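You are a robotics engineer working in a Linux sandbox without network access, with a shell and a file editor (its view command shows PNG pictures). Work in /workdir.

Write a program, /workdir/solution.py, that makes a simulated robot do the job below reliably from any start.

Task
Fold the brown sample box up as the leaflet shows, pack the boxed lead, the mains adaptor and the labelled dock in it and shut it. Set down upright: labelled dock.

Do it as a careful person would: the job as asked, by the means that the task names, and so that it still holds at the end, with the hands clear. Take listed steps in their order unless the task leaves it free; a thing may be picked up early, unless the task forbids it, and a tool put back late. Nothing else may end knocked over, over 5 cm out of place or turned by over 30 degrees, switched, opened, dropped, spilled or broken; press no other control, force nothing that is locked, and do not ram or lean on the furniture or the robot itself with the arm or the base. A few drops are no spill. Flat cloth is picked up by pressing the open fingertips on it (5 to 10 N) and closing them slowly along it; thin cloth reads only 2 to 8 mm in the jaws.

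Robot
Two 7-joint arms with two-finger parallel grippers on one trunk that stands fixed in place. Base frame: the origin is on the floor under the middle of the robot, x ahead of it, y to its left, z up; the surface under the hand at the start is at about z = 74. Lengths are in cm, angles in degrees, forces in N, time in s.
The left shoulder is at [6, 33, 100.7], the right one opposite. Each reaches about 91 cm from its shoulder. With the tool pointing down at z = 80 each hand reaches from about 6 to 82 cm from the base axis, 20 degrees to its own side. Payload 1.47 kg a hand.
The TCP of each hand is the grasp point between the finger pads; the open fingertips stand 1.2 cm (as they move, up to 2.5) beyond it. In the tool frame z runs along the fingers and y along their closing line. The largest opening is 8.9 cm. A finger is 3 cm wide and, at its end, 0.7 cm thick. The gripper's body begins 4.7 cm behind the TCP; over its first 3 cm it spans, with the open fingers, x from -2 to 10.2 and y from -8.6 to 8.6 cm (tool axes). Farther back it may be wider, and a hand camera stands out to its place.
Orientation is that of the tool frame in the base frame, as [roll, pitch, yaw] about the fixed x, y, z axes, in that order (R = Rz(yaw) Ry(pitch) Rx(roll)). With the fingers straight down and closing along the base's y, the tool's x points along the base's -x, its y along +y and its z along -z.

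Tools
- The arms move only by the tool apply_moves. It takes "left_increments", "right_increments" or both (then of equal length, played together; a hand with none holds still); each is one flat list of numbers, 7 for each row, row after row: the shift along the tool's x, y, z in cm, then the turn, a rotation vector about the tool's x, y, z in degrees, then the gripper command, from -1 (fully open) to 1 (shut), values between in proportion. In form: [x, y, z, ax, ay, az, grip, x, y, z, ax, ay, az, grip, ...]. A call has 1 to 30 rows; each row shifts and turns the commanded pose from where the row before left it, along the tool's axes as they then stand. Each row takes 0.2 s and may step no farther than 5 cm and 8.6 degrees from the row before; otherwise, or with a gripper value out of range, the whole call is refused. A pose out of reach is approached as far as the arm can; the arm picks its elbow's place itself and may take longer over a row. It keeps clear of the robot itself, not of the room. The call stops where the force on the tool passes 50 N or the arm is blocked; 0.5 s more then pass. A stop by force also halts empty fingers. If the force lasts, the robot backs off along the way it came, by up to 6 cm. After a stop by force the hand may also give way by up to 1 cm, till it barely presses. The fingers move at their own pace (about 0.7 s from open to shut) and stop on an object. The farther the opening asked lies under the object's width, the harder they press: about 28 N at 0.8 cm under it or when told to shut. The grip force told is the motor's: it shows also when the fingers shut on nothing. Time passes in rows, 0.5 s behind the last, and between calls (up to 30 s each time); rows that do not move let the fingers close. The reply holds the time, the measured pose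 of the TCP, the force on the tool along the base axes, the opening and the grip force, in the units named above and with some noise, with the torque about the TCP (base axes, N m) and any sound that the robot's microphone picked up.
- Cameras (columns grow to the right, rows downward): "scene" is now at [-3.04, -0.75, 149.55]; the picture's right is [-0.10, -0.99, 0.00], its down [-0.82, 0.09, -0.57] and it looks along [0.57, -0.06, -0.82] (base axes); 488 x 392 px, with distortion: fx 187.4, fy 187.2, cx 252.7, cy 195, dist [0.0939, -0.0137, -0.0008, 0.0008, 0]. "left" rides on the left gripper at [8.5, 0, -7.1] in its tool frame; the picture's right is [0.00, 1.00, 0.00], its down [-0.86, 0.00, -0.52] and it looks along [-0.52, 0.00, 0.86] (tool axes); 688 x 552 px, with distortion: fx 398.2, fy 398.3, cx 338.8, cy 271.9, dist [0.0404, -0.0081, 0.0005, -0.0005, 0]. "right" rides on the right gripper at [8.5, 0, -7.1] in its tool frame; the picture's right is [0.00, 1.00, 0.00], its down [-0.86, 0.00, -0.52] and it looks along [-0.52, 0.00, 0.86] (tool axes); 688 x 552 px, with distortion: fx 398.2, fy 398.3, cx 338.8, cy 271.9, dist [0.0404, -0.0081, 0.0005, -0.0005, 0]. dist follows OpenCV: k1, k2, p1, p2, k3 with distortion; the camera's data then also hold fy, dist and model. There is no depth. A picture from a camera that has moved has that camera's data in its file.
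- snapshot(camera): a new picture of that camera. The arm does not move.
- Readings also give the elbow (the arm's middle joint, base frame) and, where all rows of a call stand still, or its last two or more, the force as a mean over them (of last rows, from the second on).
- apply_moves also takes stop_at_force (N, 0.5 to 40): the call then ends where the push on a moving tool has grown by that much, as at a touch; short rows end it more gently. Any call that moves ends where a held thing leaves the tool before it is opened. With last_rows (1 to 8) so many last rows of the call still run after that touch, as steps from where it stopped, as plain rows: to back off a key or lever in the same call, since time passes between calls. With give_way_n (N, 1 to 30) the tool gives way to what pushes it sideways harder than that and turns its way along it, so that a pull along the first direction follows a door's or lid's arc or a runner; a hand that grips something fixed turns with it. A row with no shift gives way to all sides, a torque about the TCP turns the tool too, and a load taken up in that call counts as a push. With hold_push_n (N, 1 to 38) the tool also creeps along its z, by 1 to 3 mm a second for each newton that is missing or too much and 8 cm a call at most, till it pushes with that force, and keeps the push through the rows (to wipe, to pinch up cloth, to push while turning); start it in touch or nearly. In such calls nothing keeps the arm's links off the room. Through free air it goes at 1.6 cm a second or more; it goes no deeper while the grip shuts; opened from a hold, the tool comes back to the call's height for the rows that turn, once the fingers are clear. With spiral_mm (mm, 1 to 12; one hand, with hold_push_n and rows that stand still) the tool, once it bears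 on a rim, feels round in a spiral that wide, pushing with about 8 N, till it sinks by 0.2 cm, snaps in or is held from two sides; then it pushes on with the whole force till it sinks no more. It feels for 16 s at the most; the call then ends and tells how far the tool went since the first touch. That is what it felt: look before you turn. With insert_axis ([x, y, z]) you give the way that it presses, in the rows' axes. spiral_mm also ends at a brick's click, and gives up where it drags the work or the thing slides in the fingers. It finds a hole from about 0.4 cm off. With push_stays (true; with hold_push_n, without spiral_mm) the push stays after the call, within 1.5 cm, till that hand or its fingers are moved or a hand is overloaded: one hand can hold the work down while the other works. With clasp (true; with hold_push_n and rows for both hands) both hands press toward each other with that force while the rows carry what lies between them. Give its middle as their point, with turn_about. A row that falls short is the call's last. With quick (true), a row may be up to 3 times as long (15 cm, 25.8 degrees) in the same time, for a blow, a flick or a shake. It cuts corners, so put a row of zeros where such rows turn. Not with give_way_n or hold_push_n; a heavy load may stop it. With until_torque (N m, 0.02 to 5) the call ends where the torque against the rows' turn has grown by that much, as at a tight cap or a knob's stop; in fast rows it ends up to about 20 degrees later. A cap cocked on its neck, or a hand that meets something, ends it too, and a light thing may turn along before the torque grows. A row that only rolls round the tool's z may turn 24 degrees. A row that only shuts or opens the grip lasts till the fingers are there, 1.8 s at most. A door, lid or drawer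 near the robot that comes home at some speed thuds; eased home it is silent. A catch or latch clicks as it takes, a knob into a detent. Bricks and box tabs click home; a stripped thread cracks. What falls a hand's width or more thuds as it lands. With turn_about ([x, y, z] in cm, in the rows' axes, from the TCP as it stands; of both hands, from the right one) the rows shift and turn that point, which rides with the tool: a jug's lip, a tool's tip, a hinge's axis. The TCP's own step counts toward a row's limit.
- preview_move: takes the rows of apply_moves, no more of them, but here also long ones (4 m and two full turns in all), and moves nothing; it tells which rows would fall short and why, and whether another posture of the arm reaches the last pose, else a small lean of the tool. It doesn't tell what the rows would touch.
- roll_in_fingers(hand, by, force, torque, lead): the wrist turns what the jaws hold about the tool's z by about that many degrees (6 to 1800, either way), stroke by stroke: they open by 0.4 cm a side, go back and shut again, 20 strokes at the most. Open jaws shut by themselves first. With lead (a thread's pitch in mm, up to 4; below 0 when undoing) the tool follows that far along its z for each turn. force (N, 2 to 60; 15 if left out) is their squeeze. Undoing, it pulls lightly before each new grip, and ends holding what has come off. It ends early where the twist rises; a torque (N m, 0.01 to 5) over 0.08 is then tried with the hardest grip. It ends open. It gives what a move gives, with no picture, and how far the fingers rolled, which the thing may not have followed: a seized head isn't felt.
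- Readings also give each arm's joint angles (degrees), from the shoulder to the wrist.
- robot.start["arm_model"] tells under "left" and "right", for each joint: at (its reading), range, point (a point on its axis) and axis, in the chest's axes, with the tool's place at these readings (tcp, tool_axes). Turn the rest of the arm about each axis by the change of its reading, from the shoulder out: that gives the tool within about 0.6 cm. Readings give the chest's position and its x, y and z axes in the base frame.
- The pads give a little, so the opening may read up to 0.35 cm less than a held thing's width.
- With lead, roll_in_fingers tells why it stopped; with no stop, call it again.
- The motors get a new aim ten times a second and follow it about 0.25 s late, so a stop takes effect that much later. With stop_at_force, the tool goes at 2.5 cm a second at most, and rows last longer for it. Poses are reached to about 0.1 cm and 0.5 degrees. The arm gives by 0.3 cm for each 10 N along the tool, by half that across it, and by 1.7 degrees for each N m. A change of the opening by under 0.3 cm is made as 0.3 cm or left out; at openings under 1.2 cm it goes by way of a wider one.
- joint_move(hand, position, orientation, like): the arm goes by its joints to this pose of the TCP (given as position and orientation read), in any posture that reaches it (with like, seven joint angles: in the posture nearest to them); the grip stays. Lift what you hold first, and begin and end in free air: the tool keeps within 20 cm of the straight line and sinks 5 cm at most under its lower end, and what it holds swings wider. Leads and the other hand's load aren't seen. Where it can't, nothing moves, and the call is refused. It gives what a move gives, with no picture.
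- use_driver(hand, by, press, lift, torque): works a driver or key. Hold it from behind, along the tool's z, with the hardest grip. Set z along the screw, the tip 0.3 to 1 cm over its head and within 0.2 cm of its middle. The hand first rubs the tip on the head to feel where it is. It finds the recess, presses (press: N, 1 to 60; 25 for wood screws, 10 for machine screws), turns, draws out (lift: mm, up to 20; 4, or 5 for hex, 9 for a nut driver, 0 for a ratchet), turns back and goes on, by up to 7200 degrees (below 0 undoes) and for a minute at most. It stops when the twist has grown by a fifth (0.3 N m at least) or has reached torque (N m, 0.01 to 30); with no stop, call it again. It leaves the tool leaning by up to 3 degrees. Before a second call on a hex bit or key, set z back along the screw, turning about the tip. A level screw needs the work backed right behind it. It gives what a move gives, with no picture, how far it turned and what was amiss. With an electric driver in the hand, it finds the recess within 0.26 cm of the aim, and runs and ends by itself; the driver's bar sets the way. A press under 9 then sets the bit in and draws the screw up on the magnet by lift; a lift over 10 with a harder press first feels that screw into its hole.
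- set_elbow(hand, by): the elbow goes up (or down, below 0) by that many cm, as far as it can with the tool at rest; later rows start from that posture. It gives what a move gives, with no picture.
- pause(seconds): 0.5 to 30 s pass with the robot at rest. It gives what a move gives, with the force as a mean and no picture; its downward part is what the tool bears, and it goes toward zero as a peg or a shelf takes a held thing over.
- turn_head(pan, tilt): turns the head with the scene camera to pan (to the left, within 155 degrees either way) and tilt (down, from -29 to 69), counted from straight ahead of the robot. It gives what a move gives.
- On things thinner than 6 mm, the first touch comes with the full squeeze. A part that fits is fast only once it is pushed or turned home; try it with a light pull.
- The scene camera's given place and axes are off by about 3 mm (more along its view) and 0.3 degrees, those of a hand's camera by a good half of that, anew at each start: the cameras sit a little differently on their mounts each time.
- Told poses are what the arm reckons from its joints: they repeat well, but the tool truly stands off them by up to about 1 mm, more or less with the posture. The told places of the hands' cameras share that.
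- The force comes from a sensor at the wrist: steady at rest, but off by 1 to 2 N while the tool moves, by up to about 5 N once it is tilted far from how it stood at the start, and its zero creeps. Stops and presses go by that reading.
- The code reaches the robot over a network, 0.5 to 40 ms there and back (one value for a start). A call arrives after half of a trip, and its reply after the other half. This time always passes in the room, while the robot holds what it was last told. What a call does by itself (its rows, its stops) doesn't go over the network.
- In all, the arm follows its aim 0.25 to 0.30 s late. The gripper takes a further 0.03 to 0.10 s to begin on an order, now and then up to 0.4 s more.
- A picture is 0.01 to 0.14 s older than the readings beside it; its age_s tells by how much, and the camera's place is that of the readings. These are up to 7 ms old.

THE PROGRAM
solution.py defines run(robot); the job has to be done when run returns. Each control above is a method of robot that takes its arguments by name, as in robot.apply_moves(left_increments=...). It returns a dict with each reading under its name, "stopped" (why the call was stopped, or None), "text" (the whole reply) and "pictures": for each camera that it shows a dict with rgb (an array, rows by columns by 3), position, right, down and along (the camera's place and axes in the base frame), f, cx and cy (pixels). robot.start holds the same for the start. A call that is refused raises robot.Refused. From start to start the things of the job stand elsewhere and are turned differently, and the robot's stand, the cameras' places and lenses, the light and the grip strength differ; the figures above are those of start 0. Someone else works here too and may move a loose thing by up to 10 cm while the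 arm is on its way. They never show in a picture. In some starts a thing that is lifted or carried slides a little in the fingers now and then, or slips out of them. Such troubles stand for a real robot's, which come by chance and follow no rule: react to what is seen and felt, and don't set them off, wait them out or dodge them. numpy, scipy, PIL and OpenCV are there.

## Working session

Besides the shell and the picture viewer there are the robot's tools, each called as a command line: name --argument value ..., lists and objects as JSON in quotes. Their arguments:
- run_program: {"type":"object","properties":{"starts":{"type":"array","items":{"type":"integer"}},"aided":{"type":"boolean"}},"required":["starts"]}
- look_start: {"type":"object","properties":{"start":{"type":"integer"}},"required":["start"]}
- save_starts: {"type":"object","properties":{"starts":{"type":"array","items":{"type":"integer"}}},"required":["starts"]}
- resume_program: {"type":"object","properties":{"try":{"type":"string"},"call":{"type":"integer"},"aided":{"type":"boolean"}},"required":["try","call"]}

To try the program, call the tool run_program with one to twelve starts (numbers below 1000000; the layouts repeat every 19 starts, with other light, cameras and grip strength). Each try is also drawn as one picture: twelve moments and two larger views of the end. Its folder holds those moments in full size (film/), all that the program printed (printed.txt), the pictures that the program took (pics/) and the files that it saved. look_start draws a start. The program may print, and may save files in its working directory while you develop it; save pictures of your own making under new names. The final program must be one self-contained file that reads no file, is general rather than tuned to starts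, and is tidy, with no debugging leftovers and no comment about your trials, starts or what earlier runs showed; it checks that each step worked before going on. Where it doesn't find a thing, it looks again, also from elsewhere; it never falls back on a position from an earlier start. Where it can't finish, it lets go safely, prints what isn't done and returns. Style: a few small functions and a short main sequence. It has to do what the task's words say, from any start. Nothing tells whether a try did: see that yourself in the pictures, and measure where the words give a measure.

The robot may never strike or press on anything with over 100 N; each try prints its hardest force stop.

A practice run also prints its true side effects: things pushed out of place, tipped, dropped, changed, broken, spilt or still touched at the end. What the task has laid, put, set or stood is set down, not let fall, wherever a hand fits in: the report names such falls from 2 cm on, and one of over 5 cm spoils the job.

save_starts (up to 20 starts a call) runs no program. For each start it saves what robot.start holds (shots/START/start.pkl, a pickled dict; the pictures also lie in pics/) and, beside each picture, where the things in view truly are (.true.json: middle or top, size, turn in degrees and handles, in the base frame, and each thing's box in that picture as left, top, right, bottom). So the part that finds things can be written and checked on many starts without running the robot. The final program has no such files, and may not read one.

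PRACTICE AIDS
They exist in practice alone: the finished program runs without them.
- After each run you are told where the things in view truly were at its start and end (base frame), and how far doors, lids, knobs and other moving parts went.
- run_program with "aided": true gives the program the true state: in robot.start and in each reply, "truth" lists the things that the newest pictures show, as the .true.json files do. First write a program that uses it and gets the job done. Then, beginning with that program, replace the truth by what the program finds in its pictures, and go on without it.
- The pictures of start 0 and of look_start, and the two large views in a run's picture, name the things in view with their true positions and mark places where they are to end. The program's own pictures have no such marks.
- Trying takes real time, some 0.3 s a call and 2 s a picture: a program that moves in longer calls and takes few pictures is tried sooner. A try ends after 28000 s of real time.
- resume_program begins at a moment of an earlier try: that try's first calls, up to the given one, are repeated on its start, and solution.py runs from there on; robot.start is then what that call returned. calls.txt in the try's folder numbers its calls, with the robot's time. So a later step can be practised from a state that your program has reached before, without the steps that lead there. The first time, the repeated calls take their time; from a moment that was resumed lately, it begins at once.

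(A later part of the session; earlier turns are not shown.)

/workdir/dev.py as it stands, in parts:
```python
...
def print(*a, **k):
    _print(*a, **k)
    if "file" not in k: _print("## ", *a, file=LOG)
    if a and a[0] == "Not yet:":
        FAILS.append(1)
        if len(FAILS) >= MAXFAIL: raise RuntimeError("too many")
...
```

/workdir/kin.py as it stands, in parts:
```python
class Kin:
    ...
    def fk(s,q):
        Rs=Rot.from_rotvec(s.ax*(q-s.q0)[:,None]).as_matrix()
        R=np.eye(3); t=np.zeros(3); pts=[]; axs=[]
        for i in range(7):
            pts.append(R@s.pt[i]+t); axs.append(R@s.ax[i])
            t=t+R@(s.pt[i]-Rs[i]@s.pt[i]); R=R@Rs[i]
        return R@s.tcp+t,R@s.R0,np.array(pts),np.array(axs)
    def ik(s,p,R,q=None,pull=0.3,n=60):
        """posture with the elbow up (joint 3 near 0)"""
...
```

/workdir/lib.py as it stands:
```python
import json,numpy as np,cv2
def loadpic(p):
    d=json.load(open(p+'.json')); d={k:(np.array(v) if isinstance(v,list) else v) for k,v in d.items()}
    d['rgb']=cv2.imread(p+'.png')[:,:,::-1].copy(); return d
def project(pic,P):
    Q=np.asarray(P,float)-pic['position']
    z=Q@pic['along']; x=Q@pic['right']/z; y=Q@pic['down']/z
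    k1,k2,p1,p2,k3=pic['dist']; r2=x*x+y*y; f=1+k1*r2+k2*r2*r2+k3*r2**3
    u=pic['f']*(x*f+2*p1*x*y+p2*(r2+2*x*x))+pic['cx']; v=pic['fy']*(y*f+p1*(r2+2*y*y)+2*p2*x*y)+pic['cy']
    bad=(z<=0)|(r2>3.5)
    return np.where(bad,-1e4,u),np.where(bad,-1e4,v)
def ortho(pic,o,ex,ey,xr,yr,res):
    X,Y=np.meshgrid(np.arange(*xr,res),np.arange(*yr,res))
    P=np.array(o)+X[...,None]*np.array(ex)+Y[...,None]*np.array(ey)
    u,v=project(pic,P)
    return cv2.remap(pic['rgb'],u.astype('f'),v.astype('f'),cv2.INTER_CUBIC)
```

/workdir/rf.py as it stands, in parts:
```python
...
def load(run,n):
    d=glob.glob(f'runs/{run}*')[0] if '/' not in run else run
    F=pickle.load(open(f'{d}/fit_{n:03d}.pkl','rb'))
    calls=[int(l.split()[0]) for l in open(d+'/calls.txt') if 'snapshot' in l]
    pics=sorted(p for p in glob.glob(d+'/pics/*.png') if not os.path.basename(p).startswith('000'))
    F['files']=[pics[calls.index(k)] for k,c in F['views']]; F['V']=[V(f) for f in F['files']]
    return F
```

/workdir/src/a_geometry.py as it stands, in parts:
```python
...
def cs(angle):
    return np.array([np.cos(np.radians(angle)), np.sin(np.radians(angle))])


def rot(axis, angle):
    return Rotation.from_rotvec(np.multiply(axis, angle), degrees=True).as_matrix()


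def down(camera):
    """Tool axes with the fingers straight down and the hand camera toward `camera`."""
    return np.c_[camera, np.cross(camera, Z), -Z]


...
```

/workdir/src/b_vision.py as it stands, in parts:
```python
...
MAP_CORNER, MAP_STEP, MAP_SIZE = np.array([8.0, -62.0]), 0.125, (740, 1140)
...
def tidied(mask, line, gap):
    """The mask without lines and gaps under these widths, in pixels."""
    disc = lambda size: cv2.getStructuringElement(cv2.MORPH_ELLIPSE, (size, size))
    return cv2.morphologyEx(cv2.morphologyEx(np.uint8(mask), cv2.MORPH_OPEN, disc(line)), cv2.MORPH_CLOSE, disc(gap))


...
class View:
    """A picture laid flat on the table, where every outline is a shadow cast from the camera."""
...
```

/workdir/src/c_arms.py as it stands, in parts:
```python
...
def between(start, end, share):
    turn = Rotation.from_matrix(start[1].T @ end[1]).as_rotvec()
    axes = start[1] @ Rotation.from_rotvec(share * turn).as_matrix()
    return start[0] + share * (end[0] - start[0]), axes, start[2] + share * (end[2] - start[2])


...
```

View /workdir/v.png

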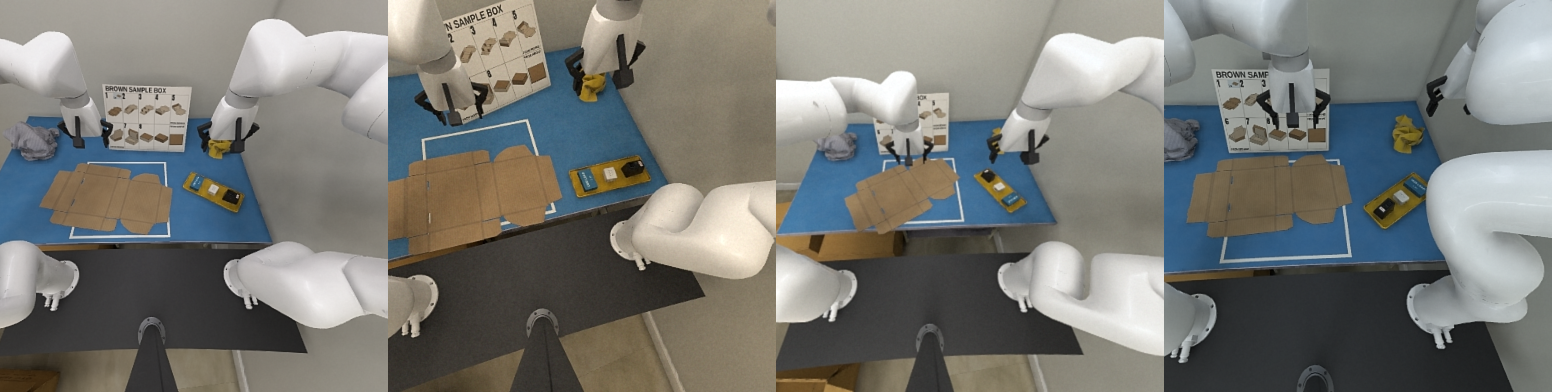

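```bash
cd /workdir && cat > k4.py <<'E'
import sys,glob,json,pickle
exec(''.join(open(f).read() for f in sorted(glob.glob('src/*.py'))))
Rot=Rotation
def unit(v): v=np.array(v,float); return v/np.linalg.norm(v)
exec(open('kin.py').read())
np.set_printoptions(precision=1,suppress=True,linewidth=200)
S=pickle.load(open('shots/8/start.pkl','rb')); K=Kin(S,'right')
def track(q,pose,n=20):
    p,R,_,_=K.fk(q); out=[]
    for s in np.linspace(0,1,n+1)[1:]:
        b=between((p,R,0),pose,s); q,e=K.ik(b[0],b[1],q,pull=0,n=4); out.append(q)
    return q,e,out
def elbow(q): return K.fk(q)[2][3]
if __name__=='__main__':
    print(np.degrees(K.lim).T)
    q=np.radians([4,0,-1,108,0,72,3.])
    for pose in ((np.array([29.7,-37,102.1]),rot(Y,-20)@down(X),0),(np.array([29.2,-41.6,102]),down(np.r_[cs(75),0]),0)):
        q,e,_=track(q,pose); print(np.degrees(q),elbow(q),e)
    q=np.radians([3,1,0,107,0,72,3.])
    for pose in ((np.array([44.1,-28.6,102]),rot(Y,-20)@down(X),0),(np.array([40.1,-35.1,102]),down(np.r_[cs(48),0]),0)):
        q,e,_=track(q,pose); print(np.degrees(q),elbow(q),e)
    for j1 in (-20,-35,-50,-65):
        q,e=K.ik(np.array([42,-26,102.]),down(Y),np.radians([j1,-35,-j1+10,140,25,60,-90]),pull=0); print(j1,np.degrees(q),elbow(q),e)
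E
python3 k4.py; for i in $(seq 0 18); do python3 - <<E
import sys,glob
exec(''.join(open(f).read() for f in sorted(glob.glob('src/*.py'))))
from lib import loadpic
v=View('scene',loadpic('shots/$i/pics/000_scene')); m=tidied(v.mask['mat'],9,1); r=np.flatnonzero(m.sum(1)>60); print($i,round(r[0]*MAP_STEP+MAP_CORNER[1]),end='; ')
E
done
```

```text
[[-175. -116. -175.   19. -175.  -95. -175.]
 [ 175.  118.  175.  181.  175.  178.  175.]]
[ -2.5 -70.9  -7.2 161.1  -5.1  69.7  -5.1] [-20.  -32.5 115.2] 2.6853061481694987e-07
[ 21.6 -55.3 -27.7 145.1 -22.5  87.2 -68.9] [-13.  -43.1 121.2] 1.2732291283526195e-07
[  4.5 -33.8   2.9 145.3  -1.1  48.6   7.8] [ -5.9 -33.7 128. ] 4.3886443410038365e-08
[ 13.1 -27.6 -13.7 133.6  -6.6  73.5 -45.3] [ -2.5 -36.3 129. ] 7.024672483462316e-08
-20 [-25.3 -25.6  30.4 129.3  13.2  73.6 -91.1] [ -0.6 -26.9 129.1] 2.177846928262652e-14
-35 [-37.1 -29.4  39.5 128.9  18.8  75.4 -96.3] [ -0.6 -23.8 128.2] 2.124710106149409e-14
-50 [ -44.6  -32.8   44.8  128.6   23.    77.1 -100.2] [ -0.4 -21.4 127.4] 3.623791540139891e-14
-65 [ -48.5  -35.    47.2  128.3   25.5   78.3 -102.5] [ -0.3 -20.1 126.8] 2.947684579325728e-14
0 -54; 1 -53; 2 -54; 3 -60; 4 -54; 5 -48; 6 -49; 7 -49; 8 -54; 9 -49; 10 -49; 11 -49; 12 -48; 13 -49; 14 -48; 15 -48; 16 -49; 17 -54; 18 -49; 
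```

```bash
cd /workdir && ls && wc -l src/*.py && cat src/a_geometry.py src/b_vision.py
```

```text
cases.pkl
ct.py
dev.py
devlib.py
dry.py
exp.py
it1.py
it2.py
it3.py
it4.py
it5.py
it6.py
k1.py
k2.py
k3.py
k4.py
kin.py
kt.py
lg.sh
lib.py
mk.py
mk.sh
old_solution_040.py
ops.py
pics
rf.py
runs
shots
solution.py
src
start0
sub.py
summ.py
t1.py
t2.py
t3.py
t4.py
t5.py
t6.py
t7.py
t8.py
t9.py
v.png
vt.py
  100 src/a_geometry.py
  253 src/b_vision.py
  146 src/c_arms.py
  242 src/d_job.py
  190 src/e_steps.py
  175 src/f_pack.py
 1106 total
"""Fold a flat mailer box, pack a lead, an adaptor and a dock in it and shut it.

Lengths are in cm, angles in degrees, forces in N. Box axes: the origin lies on the table
under the middle of the base, u points to the front wall, v along it and z up.
"""
import contextlib
import re

import cv2
import numpy as np
from scipy.spatial.transform import Rotation

TABLE = 74.0
X, Y, Z = np.eye(3)
HALF = 0.15                     # half the card's thickness
FLOOR = 0.35                    # height of the floors of the tray and of the box
# size: foot, top and height; squeeze: how far under its width it is gripped; place: u and the distance beyond the box's middle
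ITEMS = {
    "boxed lead": dict(colour="blue", size=((7.7, 4.5), (7.7, 4.5), 2.0), width=4.6, squeeze=0.5, place=(0.0, 3.9)),
    "mains adaptor": dict(colour="white", size=((3.9, 3.2), (4.3, 3.5), 2.6), width=3.8, squeeze=1.2, place=(3.6, -3.8)),
    "labelled dock": dict(colour="black", size=((6.3, 4.0), (5.5, 2.5), 4.8), width=4.3, squeeze=1.2, place=(-3.3, -3.8)),
}


class Trouble(Exception):
    """A step did not work."""


# ---------------------------------------------------------------- geometry

def cs(angle):
    return np.array([np.cos(np.radians(angle)), np.sin(np.radians(angle))])


def rot(axis, angle):
    return Rotation.from_rotvec(np.multiply(axis, angle), degrees=True).as_matrix()


def down(camera):
    """Tool axes with the fingers straight down and the hand camera toward `camera`."""
    return np.c_[camera, np.cross(camera, Z), -Z]


def wrap(angle):
    return (angle + 180) % 360 - 180


def mirrored(half):
    return half + [(u, -v) for u, v in half[::-1]]


def blank_panels():
    """name: (parent, point on its crease, outward direction, outline), all as the card lies flat."""
    panels = {
        "base": (None, (-8.65, 0), X, mirrored([(-8.65, 11.15), (8.65, 11.15)])),
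        "front": ("base", (8.65, 0), X, mirrored([(8.65, 11.3), (14.95, 11.3)])),
        "top": ("front", (14.95, 0), X, mirrored([(14.95, 10.9), (15.68, 10.9)])),
        "inner": ("top", (15.68, 0), X, mirrored([(15.68, 10.9), (21.8, 10.6), (21.8, 7.7), (22.05, 7.6),
                                                  (22.05, 4.6), (21.8, 4.5)])),
        "back": ("base", (-8.65, 0), -X, mirrored([(-8.65, 11.2), (-14.95, 11.2)])),
        "lid": ("back", (-14.95, 0), -X, mirrored([(-14.95, 10.7), (-31.26, 10.7)])),
        "flap": ("lid", (-31.26, 0), -X, mirrored([(-31.26, 10.2), (-36.7, 9.1)])),
    }
    wing = [(0.7, 0), (0.95, 1.15), (1.65, 2.3), (3.0, 3.4), (6.7, 5.55), (13.55, 5.55), (15.6, 0)]
    ear = [(8.32, 11.45), (14.3, 11.45), (14.3, 16.25), (12.35, 17.3), (8.32, 17.3)]
    for s in (1, -1):
        side = [(-8.32, 11.15), (8.32, 11.15), (8.32, 17.5), (-8.32, 17.5)]
        panels["side", s] = ("base", (0, s * 11.15), s * Y, [(u, s * v) for u, v in side])
        panels["wing", s] = ("lid", (0, s * 10.7), s * Y, [(-14.95 - a, s * (10.7 + d)) for a, d in wing])
        for e in (1, -1):
            panels["ear", e, s] = (("side", s), (e * 8.32, 0), e * X, [(e * u, s * v) for u, v in ear])
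    return panels


PANELS = blank_panels()


def placed(state):
    """The origin and the axes of the thing that `state` describes."""
    return np.array([state["x"], state["y"], TABLE]), rot(Z, state["yaw"])


def box_solids(state):
    """Each panel as a slab: the corners of its two faces, in the base frame."""
    frames, solids = {None: placed(state)}, []
    for name, (parent, crease, outward, outline) in PANELS.items():
        origin, axes = frames[parent]
        pivot, bend = np.array([*crease, HALF]), rot(np.cross(outward, Z), state[name])
        origin, axes = frames[name] = origin + axes @ (pivot - bend @ pivot), axes @ bend
        solids.append(origin + np.array([[(u, v, z) for u, v in outline] for z in (0, 2 * HALF)]) @ axes.T)
    return solids


def item_solids(state):
    """An item as one block, from the length and width of its foot and top and its height."""
    origin, axes = placed(state)
    foot, top, height = state["size"]
    corners = np.array([(1, 1), (1, -1), (-1, -1), (-1, 1)]) / 2
    faces = [np.c_[corners * foot, [FLOOR] * 4], np.c_[corners * top, [FLOOR + height] * 4]]
    return [origin + np.array(faces) @ axes.T]

# ---------------------------------------------------------------- vision

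MAP_CORNER, MAP_STEP, MAP_SIZE = np.array([8.0, -62.0]), 0.125, (740, 1140)
MOUNT_ERROR = {"scene": (0.3,) * 3 + (0.3,) * 3, "left": (0.2,) * 3 + (0.2,) * 3, "right": (0.2,) * 3 + (0.2,) * 3}


def colour_classes(rgb, mat_pixels):
    """Masks by colour, judged against the blue mat so that light and colour cast drop out."""
    r, g, b = np.log(rgb + 4).transpose(2, 0, 1)
    mat_r, mat_g, mat_b = np.log(np.median(mat_pixels, axis=0) + 4)
    warm, green = r - b - (mat_r - mat_b), g - (r + b) / 2 - (mat_g - (mat_r + mat_b) / 2)
    level = np.log(rgb.max(2) + 4) - mat_b
    return {"mat": warm < 0.35,
            "card": (warm > 1.08) & (warm < 1.8) & (abs(green + 0.04) < 0.15),
            "yellow": (warm > 1.0) & (green > 0.1),
            "cool": warm < 1.08,
            "blue": warm < 0.8,
            "teal": (warm < 0.75) & (level > -0.45) & (cv2.GaussianBlur(green + 0.17 * warm, (0, 0), 1.5) > 0.035),
            "white": (abs(warm - 0.9) < 0.17) & (level > -0.2),
            "dim": level < -0.55,
            "black": (warm > 0.55) & (level < -0.7)}


def tidied(mask, line, gap):
    """The mask without lines and gaps under these widths, in pixels."""
    disc = lambda size: cv2.getStructuringElement(cv2.MORPH_ELLIPSE, (size, size))
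    return cv2.morphologyEx(cv2.morphologyEx(np.uint8(mask), cv2.MORPH_OPEN, disc(line)), cv2.MORPH_CLOSE, disc(gap))


def patches(mask, least, most):
    """The connected parts of a mask with an area between these, in square cm."""
    count, labels, boxes, _ = cv2.connectedComponentsWithStats(np.uint8(mask), connectivity=4)
    return [labels == i for i in range(1, count) if least < boxes[i, 4] * MAP_STEP ** 2 < most]


def hull(mask):
    corners = cv2.findNonZero(np.uint8(mask))
    canvas = np.zeros(mask.shape, np.uint8)
    return (canvas if corners is None else cv2.fillConvexPoly(canvas, cv2.convexHull(corners), 1)) > 0


class View:
    """A picture laid flat on the table, where every outline is a shadow cast from the camera."""

    def __init__(self, camera, picture):
        self.camera, self.eye = camera, np.array(picture["position"], float)
        self.axes = np.array([picture[k] for k in ("right", "down", "along")], float)
        self.f = picture["f"]
        lens = np.array([[self.f, 0, picture["cx"]], [0, picture.get("fy", self.f), picture["cy"]], [0, 0, 1]])
        rgb = np.ascontiguousarray(picture["rgb"], np.float32)
        rgb = cv2.undistort(cv2.GaussianBlur(rgb, (0, 0), 0.7), lens, np.array(picture.get("dist", [0.0] * 5), float))
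        to_camera = self.axes @ np.c_[MAP_STEP * X, MAP_STEP * Y, np.array([*MAP_CORNER, TABLE]) - self.eye]
        self.rgb = cv2.warpPerspective(rgb, lens @ to_camera, MAP_SIZE, flags=cv2.INTER_LINEAR | cv2.WARP_INVERSE_MAP)
        rows, columns = np.ogrid[:MAP_SIZE[1], :MAP_SIZE[0]]
        seen = (to_camera[2, 0] * columns + to_camera[2, 1] * rows + to_camera[2, 2] > 5) & (self.rgb.max(2) > 12)
        blue = rgb[rgb[..., 2] > 1.5 * rgb[..., 0] + 6]
        classes = colour_classes(self.rgb, blue if len(blue) > 200 else [(55, 90, 120)])
        self.mask = {name: (mask & seen).astype(np.float32) for name, mask in classes.items()}
        self.warmth = self.rgb[..., 0] - self.rgb[..., 2]

    def shadow(self, points, state):
        """Map pixels of points, allowing for how the camera really sits on its mount."""
        error = np.array([state[self.camera, i] for i in range(6)]).reshape(2, 3) @ self.axes
        rays = (points - self.eye - error[0]) @ rot(error[1], 1)
        drop = np.maximum(-rays[..., 2:], 1.0)
        return (self.eye[:2] + rays[..., :2] * (self.eye[2] - TABLE) / drop - MAP_CORNER) / MAP_STEP

    def silhouette(self, solids, state):
        canvas = np.zeros(MAP_SIZE[::-1], np.uint8)
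        for solid in solids:
            faces = np.round(16 * self.shadow(solid, state)).astype(np.int32)
            rims = np.stack([faces[0], np.roll(faces[0], 1, 0), np.roll(faces[1], 1, 0), faces[1]], 1)
            for polygon in (*faces, *rims):
                cv2.fillPoly(canvas, [polygon], 1, shift=4)
        return canvas

    def evidence(self):
        return self.mask["card"] - self.mask["mat"]


def sample(image, pixels):
    pixels = pixels.astype(np.float32)
    return cv2.remap(image, pixels[..., 0], pixels[..., 1], cv2.INTER_LINEAR)


def edge_segments(solids):
    return np.concatenate([np.stack([face, np.roll(face, 1, 0)], 1) for solid in solids for face in solid])


def outline_points(view, solids, state):
    """Points on the model's outline: their segment, their place along it, their pixel and the outward normal."""
    segments = edge_segments(solids)
    counts = np.round(np.linalg.norm(segments[:, 1] - segments[:, 0], axis=1) / 0.8).astype(int)
    index = np.repeat(np.arange(len(counts)), counts)
    share = np.concatenate([(np.arange(n) + 0.5) / max(n, 1) for n in counts])[:, None]
    start, step = segments[index, 0], segments[index, 1] - segments[index, 0]
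    pixel = view.shadow(start + share * step, state)
    tangent = view.shadow(start + (share + 0.01) * step, state) - pixel
    normal = tangent[:, ::-1] * (1, -1) / (np.linalg.norm(tangent, axis=1, keepdims=True) + 1e-9)
    cover = sample(view.silhouette(solids, state).astype(np.float32),
                   pixel[:, None] + np.array([-5, -1.2, 1.2, 5])[:, None] * normal[:, None])
    drop = (cover[:, :2] - cover[:, 2:]).sum(1)
    keep = abs(drop) > 1.6
    return index[keep], share[keep], pixel[keep], (normal * np.sign(drop)[:, None])[keep]


def edge_offsets(view, pixel, normal, span):
    """How many pixels along each normal the card gives way to the mat; nan where it doesn't."""
    gap = int(np.ceil(2.2 * (view.eye[2] - TABLE) / view.f / MAP_STEP))
    steps = np.arange(-span - gap - 3, span + gap + 4)
    line = pixel[:, None] + steps[:, None] * normal[:, None]
    card, mat, warmth = (sample(image, line) for image in (view.mask["card"], view.mask["mat"], view.warmth))
    centres, band = np.flatnonzero(abs(steps) <= span), np.arange(gap + 1, gap + 4)
    clear = np.minimum(card[:, centres[:, None] - band].mean(2), mat[:, centres[:, None] + band].mean(2))
    slope = warmth[:, centres - 1] - warmth[:, centres + 1]
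    best = centres[np.argmax((clear > 0.7) * slope, axis=1)]
    rows = np.arange(len(pixel))
    window = warmth[rows[:, None], best[:, None] + np.arange(-gap - 2, gap + 3)]
    inside = (window - window[:, -1:]) / np.maximum(window[:, :1] - window[:, -1:], 1)
    offsets = steps[best] + np.clip(inside, 0, 1).sum(1) - gap - 2.5
    return np.where(clear[rows, best - centres[0]] > 0.7, offsets, np.nan)


def refine(views, state, spread):
    """Fit the entries of `state` named in `spread` to the card's edges. Gives the length of edge that fits."""
    keys, sigma = list(spread), np.array(list(spread.values()), float)
    prior = np.array([state[k] for k in keys])
    for span in (14, 10, 6, 4, 3, 3):
        solids = box_solids(state)
        nudged = [{**state, k: state[k] + 0.02} for k in keys]
        models = [edge_segments(box_solids(s)) for s in nudged]
        slopes, misses, fitted = [np.diag(1 / sigma)], [(prior - [state[k] for k in keys]) / sigma], 0
        for view in views:
            index, share, pixel, normal = outline_points(view, solids, state)
            if not len(index):
                continue
            offset = edge_offsets(view, pixel, normal, span)
            moved = [view.shadow(m[index, 0] * (1 - share) + m[index, 1] * share, s) for m, s in zip(models, nudged)]
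            slope = np.einsum("kij,ij->ik", np.array(moved) - pixel, normal) / 0.02
            distance = np.hypot(np.linalg.norm(pixel * MAP_STEP + MAP_CORNER - view.eye[:2], axis=1), view.eye[2] - TABLE)
            weight = 1 / (1 + (2 * offset / span) ** 2) / (1 + 2 * distance / view.f / MAP_STEP)
            found = ~np.isnan(offset)
            slopes.append((slope * weight[:, None])[found])
            misses.append((offset * weight)[found])
            fitted += 0.8 * np.sum(abs(offset[found]) < 2)
        change = np.linalg.lstsq(np.vstack(slopes), np.concatenate(misses), rcond=None)[0]
        for key, step in zip(keys, change):
            state[key] += step
    return fitted


def search_pose(view, evidence, model, state, turns, scale=0.25):
    """Search the whole table for the model's silhouette. Gives the share of it that the evidence bears out."""
    shrink = lambda image: cv2.resize(image, None, fx=scale, fy=scale, interpolation=cv2.INTER_AREA)
    margin, best = 40, (-np.inf,)
    evidence = cv2.copyMakeBorder(shrink(evidence), *[margin] * 4, cv2.BORDER_CONSTANT)
    for yaw in state["yaw"] + np.array(turns):
        shape = view.silhouette(model({**state, "yaw": yaw}), state)
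        halo = cv2.dilate(shape, np.ones((23, 23), np.uint8))
        left, top, width, height = cv2.boundingRect(halo)
        if min(width, height) < 24:
            return 0
        template = shrink((2 * shape.astype(np.float32) - halo)[top:top + height, left:left + width])
        _, score, _, at = cv2.minMaxLoc(cv2.matchTemplate(evidence, template, cv2.TM_CCORR))
        shift = ((np.array(at) - margin) / scale - (left, top)) * MAP_STEP
        best = max(best, (score / scale ** 2 / shape.sum(), yaw, *shift))
    state.update(x=state["x"] + best[2], y=state["y"] + best[3], yaw=wrap(best[1]))
    return best[0]


def search_box(view, state, postures, turns):
    """The place and the posture in which the box best matches a view."""
    def search(posture):
        found = {**state, **posture}
        search_pose(view, evidence, box_solids, found, turns)
        return search_pose(view, evidence, box_solids, found, range(-6, 7, 2)) * view.silhouette(box_solids(found), found).sum(), found
    evidence = view.evidence()
    return max(map(search, postures or [{}]), key=lambda result: result[0])[1]


def fit_box(views, state, doubts, free=()):
    """Change over to crease angles from each list in `doubts` where they match clearly better, and refine."""
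    evidence = [view.evidence() for view in views]

    def score(shape):
        solids = box_solids({**state, **shape})
        return sum(e[v.silhouette(solids, state) > 0].sum() for v, e in zip(views, evidence))
    for shapes in doubts:
        state.update(max([{}, *shapes], key=lambda shape: score(shape) - 150 * bool(shape)))
    spread = {"x": 2, "y": 2, "yaw": 5, **{name: 6 for name in PANELS if state[name]}, **dict(free)}
    fitted, missing = refine(views, state, spread), 0
    for view in views:
        _, _, pixel, normal = outline_points(view, box_solids(state), state)
        if len(pixel):
            missing += 0.8 * sample(view.mask["mat"], (pixel - 6 * normal)[None]).sum()
    return fitted > 30 and missing < 0.12 * fitted


def loose_patches(view):
    """The outlines of things on the table that are neither mat nor tray nor card."""
    mask = {name: image > 0 for name, image in view.mask.items()}
    union = lambda parts: np.any([*parts, np.zeros_like(mask["mat"])], axis=0)
    tray = union(map(hull, patches(tidied(mask["yellow"], 3, 9), 40, np.inf)))
    open_mat = union(patches(mask["mat"] & ~tray, 70, np.inf))
    loose = tidied((mask["cool"] | mask["dim"] & tray) & (~open_mat | mask["teal"]), 3, 9)
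    table = hull(tidied(open_mat | tray | mask["card"], 25, 1))
    return [loose & cv2.dilate(np.uint8(patch), np.ones((7, 7))) > 0
            for patch in patches(tidied(loose, 15, 1), 9, 110) if table[patch].mean() > 0.9]


def fit_item(view, item):
    """Where the item best matches a patch of its colour, and how well (0 to 1)."""
    best = item, 0
    for patch in loose_patches(view):
        if view.mask[item["colour"]][patch].mean() > 0.45:
            found = dict(item)
            for turns, scale in ((range(0, 180, 30), 0.25), (range(0, 180, 9), 0.5), (range(-6, 7, 2), 1)):
                search_pose(view, patch.astype(np.float32), item_solids, found, turns, scale)
            shape = view.silhouette(item_solids(found), found) > 0
            best = max(best, (found, (shape & patch).sum() / (shape | patch).sum()), key=lambda result: result[1])
    return best


def cloth_spot(view, state):
    """Where to hold a cloth that lies over the card: next to the covered part, but off the card. None if it is bare."""
    card = view.silhouette(box_solids(state), state)
    covered = tidied(card * (view.mask["cool"] > view.mask["mat"]), 19, 1)
    covered[:, :int((40 - MAP_CORNER[0]) / MAP_STEP)] = 0
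    if covered.sum() * MAP_STEP ** 2 < 15:
        return None
    beside = np.argwhere(cv2.distanceTransform(1 - card, cv2.DIST_L2, 5) > 4 / MAP_STEP)
    nearest = beside[np.argmin(np.linalg.norm(beside - np.argwhere(covered).mean(0), axis=1))]
    return nearest[::-1] * MAP_STEP + MAP_CORNER


def table_marks(view):
    """The x of the table's near edge, the tray's middle and the y of its left end."""
    mat_columns = np.flatnonzero(view.mask["mat"].mean(0) > 0.25)
    if not len(mat_columns):
        return None
    yellow = view.mask["yellow"][:, mat_columns[0]:mat_columns[0] + int(44 / MAP_STEP)]
    count, _, boxes, middles = cv2.connectedComponentsWithStats(tidied(yellow, 5, 45))
    if count < 2 or boxes[1:, 4].max() * MAP_STEP ** 2 < 80:
        return None
    tray = 1 + np.argmax(boxes[1:, 4])
    edge = MAP_CORNER[0] + mat_columns[0] * MAP_STEP
    return edge, middles[tray] * MAP_STEP + (edge, MAP_CORNER[1]), MAP_CORNER[1] + (boxes[tray, 1] + boxes[tray, 3]) * MAP_STEP


def new_state():
    state = dict.fromkeys([*PANELS, *((camera, i) for camera in MOUNT_ERROR for i in range(6))], 0.0)
    return {**state, "x": 50.0, "y": 22.0, "yaw": 0.0}
```

```bash
cd /workdir && cat src/c_arms.py src/d_job.py
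```

```text
# ---------------------------------------------------------------- arms

OPEN = 8.89
CLEAR = TABLE + 18              # height of the TCP at which a hand may travel
SHOULDER = {"left": (6, 33, 100.7), "right": (6, -33, 100.7)}
PARK = {"left": ((40, 58, 102), (-36, 0, 0, 90, 0, 85, -36)), "right": ((54, -31, 102), (2, 3, 0, 105, 0, 70, 2))}


def reach(opening):
    """How far the fingertips stand beyond the TCP."""
    return np.sqrt(5.5 ** 2 - (3.5465 - (OPEN - opening) / 2) ** 2) - 2.99


def moved(pose, shift=0, turn=np.eye(3), pivot=0):
    """A pose (position, axes, opening) turned about a pivot and shifted."""
    return pivot + shift + turn @ (pose[0] - pivot), turn @ pose[1], pose[2]


def opened(pose, opening):
    return pose[0], pose[1], opening


def backed(pose, distance):
    return moved(pose, -distance * pose[1][:, 2])


def within_reach(hand, pose):
    """The pose, drawn toward the shoulder as far as the arm's length demands."""
    x, y, z = pose[0] - 25 * pose[1][:, 2] - SHOULDER[hand]
    return moved(pose, np.array([x, y, 0]) * min(np.sqrt((70.5 ** 2 - z ** 2) / (x ** 2 + y ** 2)) - 1, 0))


def between(start, end, share):
    turn = Rotation.from_matrix(start[1].T @ end[1]).as_rotvec()
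    axes = start[1] @ Rotation.from_rotvec(share * turn).as_matrix()
    return start[0] + share * (end[0] - start[0]), axes, start[2] + share * (end[2] - start[2])


def increment(start, end):
    turn = Rotation.from_matrix(start[1].T @ end[1]).as_rotvec(degrees=True)
    return np.r_[start[1].T @ (end[0] - start[0]), turn, np.clip(1 - 2 * end[2] / OPEN, -1, 1)]


class Arms:
    """Moves the hands through poses in the base frame."""

    def __init__(self, robot):
        self.robot, self.reading, self.heard = robot, dict(robot.start), ""
        self.aim = {hand: (*self.measured(hand), OPEN) for hand in PARK}

    def call(self, control, **arguments):
        try:
            reply = getattr(self.robot, control)(**arguments)
        except self.robot.Refused as refusal:
            raise Trouble(f"{control} was refused: {refusal}") from None
        self.reading = {**{k: v for k, v in self.reading.items() if "mean" not in k}, **reply}
        return reply

    def measured(self, hand):
        axes = Rotation.from_euler("xyz", self.reading[hand + "_orientation"], degrees=True).as_matrix()
        return np.array(self.reading[hand + "_position"], float), axes

    def force(self, hand):
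        return np.array(self.reading.get(hand + "_mean force", self.reading[hand + "_force"]), float)

    def holds(self, hand):
        return self.reading[hand + "_finger_force"] > 5 and self.reading[hand + "_opening"] > 0.15

    def sync(self, *hands):
        for hand in hands:
            self.aim[hand] = (*self.measured(hand), self.aim[hand][2])

    def rows(self, frames, step, turn):
        rows, last = [], self.aim
        for frame in frames:
            sizes = [abs(increment(last[hand], pose)) for hand, pose in frame.items()]
            count = int(max(max(np.linalg.norm(s[:3]) / step, np.linalg.norm(s[3:6]) / turn) for s in sizes) - 1e-6) + 1
            rows += [{hand: between(last[hand], pose, (i + 1) / count) for hand, pose in frame.items()} for i in range(count)]
            last = frame
        return rows

    def play(self, frames, step=3.0, turn=8.0, settle=0, carrying=False, **options):
        """Go through frames ({hand: pose}). True where the touch asked for in the options ended the move."""
        rows, self.heard = self.rows(frames + frames[-1:] * settle, step, turn), ""
        while rows:
            hands, poses = list(rows[0]), [self.aim] + rows[:30]
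            increments = {hand + "_increments": np.ravel([increment(a[hand], b[hand]) for a, b in zip(poses, poses[1:])]).tolist()
                          for hand in hands}
            reply = self.call("apply_moves", **increments, **options)
            stopped, short = reply["stopped"] or "", re.search(".*out of reach.*", reply["text"])
            self.heard += "".join(re.findall("heard:.*", reply["text"]))
            row = re.search(r"row (\d+)", stopped)
            done = min(int(row[1]) if row else 30, len(rows), 30)
            self.aim.update(rows[done - 1])
            rows = rows[done:]
            if stopped or short or "hold_push_n" in options:
                self.sync(*hands)
            if "as much as was asked" in stopped:
                return True
            if short or stopped and (carrying or "left the tool" not in stopped):
                raise Trouble(stopped or short[0])
            if stopped:
                rows = self.rows(rows or [poses[-1]], step, turn)
        return False

    def move(self, hand, *poses, **options):
        return self.play([{hand: pose} for pose in poses], **options)

    def grip(self, hand, opening):
        self.move(hand, opened(self.aim[hand], opening), settle=3)

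    def rise(self, hand, height=CLEAR):
        pose, lift = self.aim[hand], height - self.aim[hand][0][2]
        if lift > 2:
            self.move(hand, moved(pose, lift / 2 * Z), within_reach(hand, moved(pose, lift * Z)), settle=1)
            self.sync(hand)

    def travel(self, hand, goal):
        """Up, across and down; a wide turn goes by way of the camera pointing ahead."""
        self.rise(hand)
        start = self.aim[hand]
        over = within_reach(hand, moved(goal, max(start[0][2] - goal[0][2], CLEAR - goal[0][2], 0) * Z))
        via = [((start[0] + over[0]) / 2, down(X), goal[2])] if start[1][:, 0] @ goal[1][:, 0] < -0.3 else []
        self.move(hand, *via, over, goal, step=4, settle=1)

    def press(self, hand, pose, force):
        """Set the fingertips down on what lies just under `pose` and leave them pushing straight down."""
        self.travel(hand, moved(pose, 7 * Z))
        self.move(hand, pose, step=0.5, stop_at_force=10)
        if self.measured(hand)[0][2] > pose[0][2] + 1.5:
            raise Trouble("something is in the fingers' way")
        self.move(hand, self.aim[hand], settle=7 + 8 * (force > 30), hold_push_n=force, push_stays=True, insert_axis=(-self.aim[hand][1][2]).tolist())

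    def park(self, *hands):
        for hand in hands:
            if self.holds(hand):
                self.grip(hand, min(self.reading[hand + "_opening"] + 2, OPEN))
            self.rise(hand)
        for hand in hands:
            position, posture = PARK[hand]
            if np.linalg.norm(self.aim[hand][0] - position) > 2:
                self.rise(hand, position[2] - 4)
                self.call("joint_move", hand=hand, position=list(position), orientation=[180, 0, 0], like=list(posture))
                self.sync(hand)


# ---------------------------------------------------------------- the robot at the box

class Job(Arms):
    """The arms together with what is known of the box and the table."""

    def __init__(self, robot):
        super().__init__(robot)
        self.state, self.shapes, self.postures = new_state(), [], []
        self.edge = self.tray = self.tray_end = None

    @property
    def far(self):
        """The sign of v on the side of the box away from the robot."""
        return -np.sign(self.state["yaw"])

    def hand(self, end):
        """The hand at the front (1) or back (-1) end of the box."""
        return "left" if end * self.state["yaw"] > 0 else "right"

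    def end(self, hand):
        return 1 if hand == self.hand(1) else -1

    def point(self, point):
        origin, box = placed(self.state)
        return origin + box @ point

    def axis(self, direction):
        return placed(self.state)[1] @ direction

    def pose(self, point, axes, opening=0.0, spot=(0, 0, 0)):
        """The pose that puts `spot` (tool axes, from the middle of the fingertips) at `point` (box axes)."""
        axes = self.axis(axes)
        return self.point(point) - axes @ (spot + reach(opening) * Z), axes, opening

    def finger(self, u, z, lean=0, opening=0.0, forward=0.0):
        """On the centre line, the jaws closing along u, the wrist leaning toward the front."""
        return self.pose((u, 0, z), rot(Y, lean) @ down(self.far * Y), opening, (0, self.far * forward, 0))

    def view(self, camera):
        view = View(camera, self.call("snapshot", camera=camera)["pictures"][camera])
        view.mask["card"][:, :int(((self.edge or 9) - MAP_CORNER[0]) / MAP_STEP)] = 0
        return view

    def above(self, hand, u, camera=None):
        camera = self.end(hand) * X if camera is None else camera
        self.travel(hand, within_reach(hand, self.pose((u, 0, 24), down(camera))))
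        return self.view(hand)

    def fits(self, *views, free=()):
        """Fit the box to the views, trying the shapes that it may have now; a bad fit changes nothing."""
        state = dict(self.state)
        good = fit_box(views, state, [self.postures, self.shapes], free)
        self.state.update(state if good else {})
        return good

    def check(self, *views, free=()):
        if not self.fits(*views, free=free):
            raise Trouble("the box is not where it was")

    def confirm(self):
        """Make sure from the head's camera that nothing has moved the box."""
        state = dict(self.state)
        if not fit_box([self.view("scene")], state, []) or np.linalg.norm(placed(state)[0] - placed(self.state)[0]) > 1.3:
            raise Trouble("the box is not where it was")

    def look(self, hand, u, camera=None):
        """Measure the box from a hand above it and from the head."""
        self.check(self.above(hand, u, camera), self.view("scene"))

    def survey(self):
        """With the hands out of the way, search the whole table for the box and the tray."""
        self.park("left", "right")
        for pan, tilt in ((8, 55), (25, 50), (-10, 60)):
            self.call("turn_head", pan=pan, tilt=tilt)
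            view = self.view("scene")
            self.state = search_box(view, self.state, self.postures, range(0, 360, 5) if self.edge is None else range(-40, 41, 5))
            marks = table_marks(view)
            if marks and self.fits(view):
                self.edge, self.tray, self.tray_end = marks
                return
        raise Trouble("the box or the tray is not to be seen")

    def insist(self, action, tries=3):
        """Repeat an action till it tells that its result shows; after trouble, find the box anew."""
        for attempt in range(tries):
            try:
                if action(attempt):
                    return
                trouble = Trouble("it does not stay as it should")
            except Trouble as error:
                trouble = error
                self.survey()
            print("Not yet:", trouble)
        raise trouble

    def station(self, name):
        """Where the middle of the base is to lie, so that the hands reach and the card stays off the tray."""
        lid_to_tray = self.state["yaw"] > 0
        near = max(43.5, self.edge + 21.5)
        y = max(25, self.tray_end + 40) if lid_to_tray else max(21, self.tray_end + 26)
        lid_x, pack_x = max(43.5 if lid_to_tray else 47, self.edge + 19.5), max(43, self.edge + 7)
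        lid_y, pack_y = (y, max(64 - pack_x, self.tray_end + 34)) if lid_to_tray else (self.tray_end + 18,) * 2
        return np.array({"near": (near, y), "work": (min(near, 53), y), "lid": (lid_x, lid_y), "pack": (pack_x, pack_y)}[name])

    def astray(self, station, slack=1):
        """The shift and the turn that would bring the box to a station; None if it is there."""
        shift = np.r_[self.station(station) - (self.state["x"], self.state["y"]), 0]
        turn = 90 * np.sign(self.state["yaw"]) - self.state["yaw"]
        return (shift, turn) if max(abs(shift[0]) / 1.4, abs(shift[1]) / 2, abs(turn) / 4) > slack else None

    def drag(self, hands, shift, turn, **options):
        middle = self.point((0, 0, 0))
        frames = [{hand: moved(self.aim[hand], share * shift, rot(Z, share * turn), middle) for hand in hands}
                  for share in np.linspace(0, 1, 7)[1:]]
        self.play(frames, step=0.7, turn=2, settle=1, **options)
        self.state.update(x=middle[0] + shift[0], y=middle[1] + shift[1], yaw=self.state["yaw"] + turn)

    def touch(self, end):
        """Press on one end of the card, as far out as the hand reaches and the table bears it."""
        def overreach(u):
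            place = self.point((u, 0, 0))[:2]
            return max(self.edge + 4 - place[0], 0) + max(np.linalg.norm(place - SHOULDER[self.hand(end)][:2]) - 64, 0)
        places = (-34, -29, -24, -19) if end < 0 else (19, 12, 5, -2) if self.state["front"] < 5 else (-2,)
        self.pin(self.hand(end), self.finger(min(places, key=overreach), 0.8, 15 * end), 12)

    def slide_to(self, station, slack=1):
        """Draw the card over the table, a fingertip on each of its ends."""
        for _ in range(4):
            if not (way := self.astray(station, slack)):
                return
            self.touch(1)
            self.touch(-1)
            self.drag(PARK, *way, hold_push_n=12)
            self.survey()
        raise Trouble("the card does not slide to its place")

    def tipped(self, pose, angle):
        """A pose turned about the crease of the back wall, as the base rises."""
        return moved(pose, turn=rot(self.axis(Y), -angle), pivot=self.point((-8.65, 0, HALF)))

    def take_front_wall(self):
        """Pinch the double front wall with the left hand and set the base flat."""
        self.park("right")
        self.look("left", 5 * self.end("left"))
        grip, tilt = self.finger(8.3, 2.5, opening=3.5), self.state["base"]
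        self.travel("left", backed(self.tipped(grip, tilt), 6.5))
        if self.move("left", self.tipped(grip, tilt), step=0.5, stop_at_force=8):
            raise Trouble("the fingers missed the front wall")
        self.grip("left", 0.3)
        if not 0.5 < self.reading["left_opening"] < 1.6:
            raise Trouble("the front wall is not in the fingers")
        self.move("left", *[self.tipped(opened(grip, 0.3), angle) for angle in np.linspace(tilt, 0, 5)], step=1.5)
        self.state["base"] = 0

    def carry_to(self, station, flat=False):
        """Move the standing box by its front wall."""
        for _ in range(3):
            if not self.astray(station) and not (flat and self.state["base"] > 2):
                return
            self.take_front_wall()
            if way := self.astray(station):
                self.drag(["left"], *way)
            self.grip("left", 3)
            self.survey()
        raise Trouble("the box does not come to its place")

    def pin(self, hand, pose, force):
        """Press with one hand, the other making room first."""
        other = self.hand(-self.end(hand))
        if self.end(other) * self.axis(X) @ (self.aim[other][0] - pose[0]) < 18:
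            self.park(other)
        self.press(hand, pose, force)

    def hold(self, hand, u, force, v=0):
        """Pin the card to the table, leaning away from the other hand."""
        end = self.end(hand)
        self.pin(hand, self.pose((u, v, 0.7), rot(Y, 30 * end) @ down(end * X), spot=(1.6, 0, 0)), force)


class Panel:
    """A panel that lies on the table, worked by the back of the shut fingers."""

    def __init__(self, job, hand, crease, outward, length):
        self.job, self.hand, self.crease, self.outward, self.length = job, hand, np.array([*crease, 0]), outward, length
        self.axes = down(job.end(hand) * X if outward[1] else job.far * Y)
        self.back = -0.6 * np.sign(self.axes[:, 1] @ outward) * Y

    def at(self, r, z):
        return self.job.pose(self.crease + r * self.outward + z * Z, self.axes, spot=self.back)

    def arc(self, angle):
        """The pose that holds the panel at this angle: by its edge while it is low, later by its face."""
        if angle < 90:
            r, z = self.length * cs(angle)
            return self.at(r + HALF + 0.3, max(0.5, z - 2.4))
        return self.at(*((0, HALF) + min(5, self.length - 0.6) * cs(angle) + HALF * cs(angle - 90)))

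    def corner(self, side):
        position, axes, _ = self.job.aim[self.hand]
        return position + axes @ (self.back + 1.6 * side * X + reach(0) * Z)

    def prise(self, push=10):
        """Push on the edge, rock the finger so that a corner gets under it, and lift till the crease gives."""
        job, hand = self.job, self.hand
        outward, along = job.axis(self.outward), job.axis(self.axes[:, 0])
        swivel = np.cross(along, outward)
        corner = job.point(self.crease + (self.length + 0.9) * self.outward) - 1.6 * along
        start = moved(self.at(self.length + 0.9, 0.5), turn=rot(swivel, 5), pivot=corner)
        job.travel(hand, moved(start, 7 * Z))
        if job.move(hand, start, step=0.5, stop_at_force=8):
            raise Trouble("something is in the fingers' way")
        job.move(hand, start, settle=1)
        zero = job.force(hand)
        on_table = {"hold_push_n": float(np.clip(4 + zero[2], 1, 8))}
        job.move(hand, moved(start, -0.4 * Z), settle=3, **on_table)
        for stroke in range(8):
            felt = job.force(hand) - zero
            lack = push - (felt @ outward - 0.4 * felt[2])
            if lack < 1.5:
                break
            job.move(hand, moved(job.aim[hand], -(min(0.6, 0.06 * lack) if stroke else 0.9) * outward), step=0.1, settle=1, **on_table)
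        job.move(hand, moved(job.aim[hand], 0.1 * Z, rot(np.cross(Z, along), 10), self.corner(1)), turn=2.5)
        job.move(hand, moved(job.aim[hand], 0.1 * Z + 0.25 * outward, rot(swivel, -10), self.corner(-1)), turn=2.5)
        first = np.degrees(0.6 / self.length)
        shifts = [self.length * (cs(angle) - cs(first)) @ np.array([outward, Z]) for angle in np.linspace(first, 53, 16)[1:]]
        job.move(hand, *[moved(job.aim[hand], shift) for shift in shifts], step=0.6)
        job.move(hand, moved(job.aim[hand], 4 * outward), step=1, settle=1)
        job.sync(hand)

    def sweep(self, top):
        """Get behind the lifted edge and push the panel up to `top`."""
        job, hand = self.job, self.hand
        job.travel(hand, self.at(self.length + 1, 1.2))
        job.move(hand, *map(self.arc, np.arange(25, top, 5)), self.arc(top), step=1, settle=2)

    def fold(self, top):
        """Bend the panel past where it is to rest, let the crease take, and draw the finger off."""
        self.sweep(top)
        self.job.call("pause", seconds=5)
        self.job.move(self.hand, *map(self.arc, np.linspace(top, 90, 4)), self.at(2, 6), self.at(2, 11), step=2)
```

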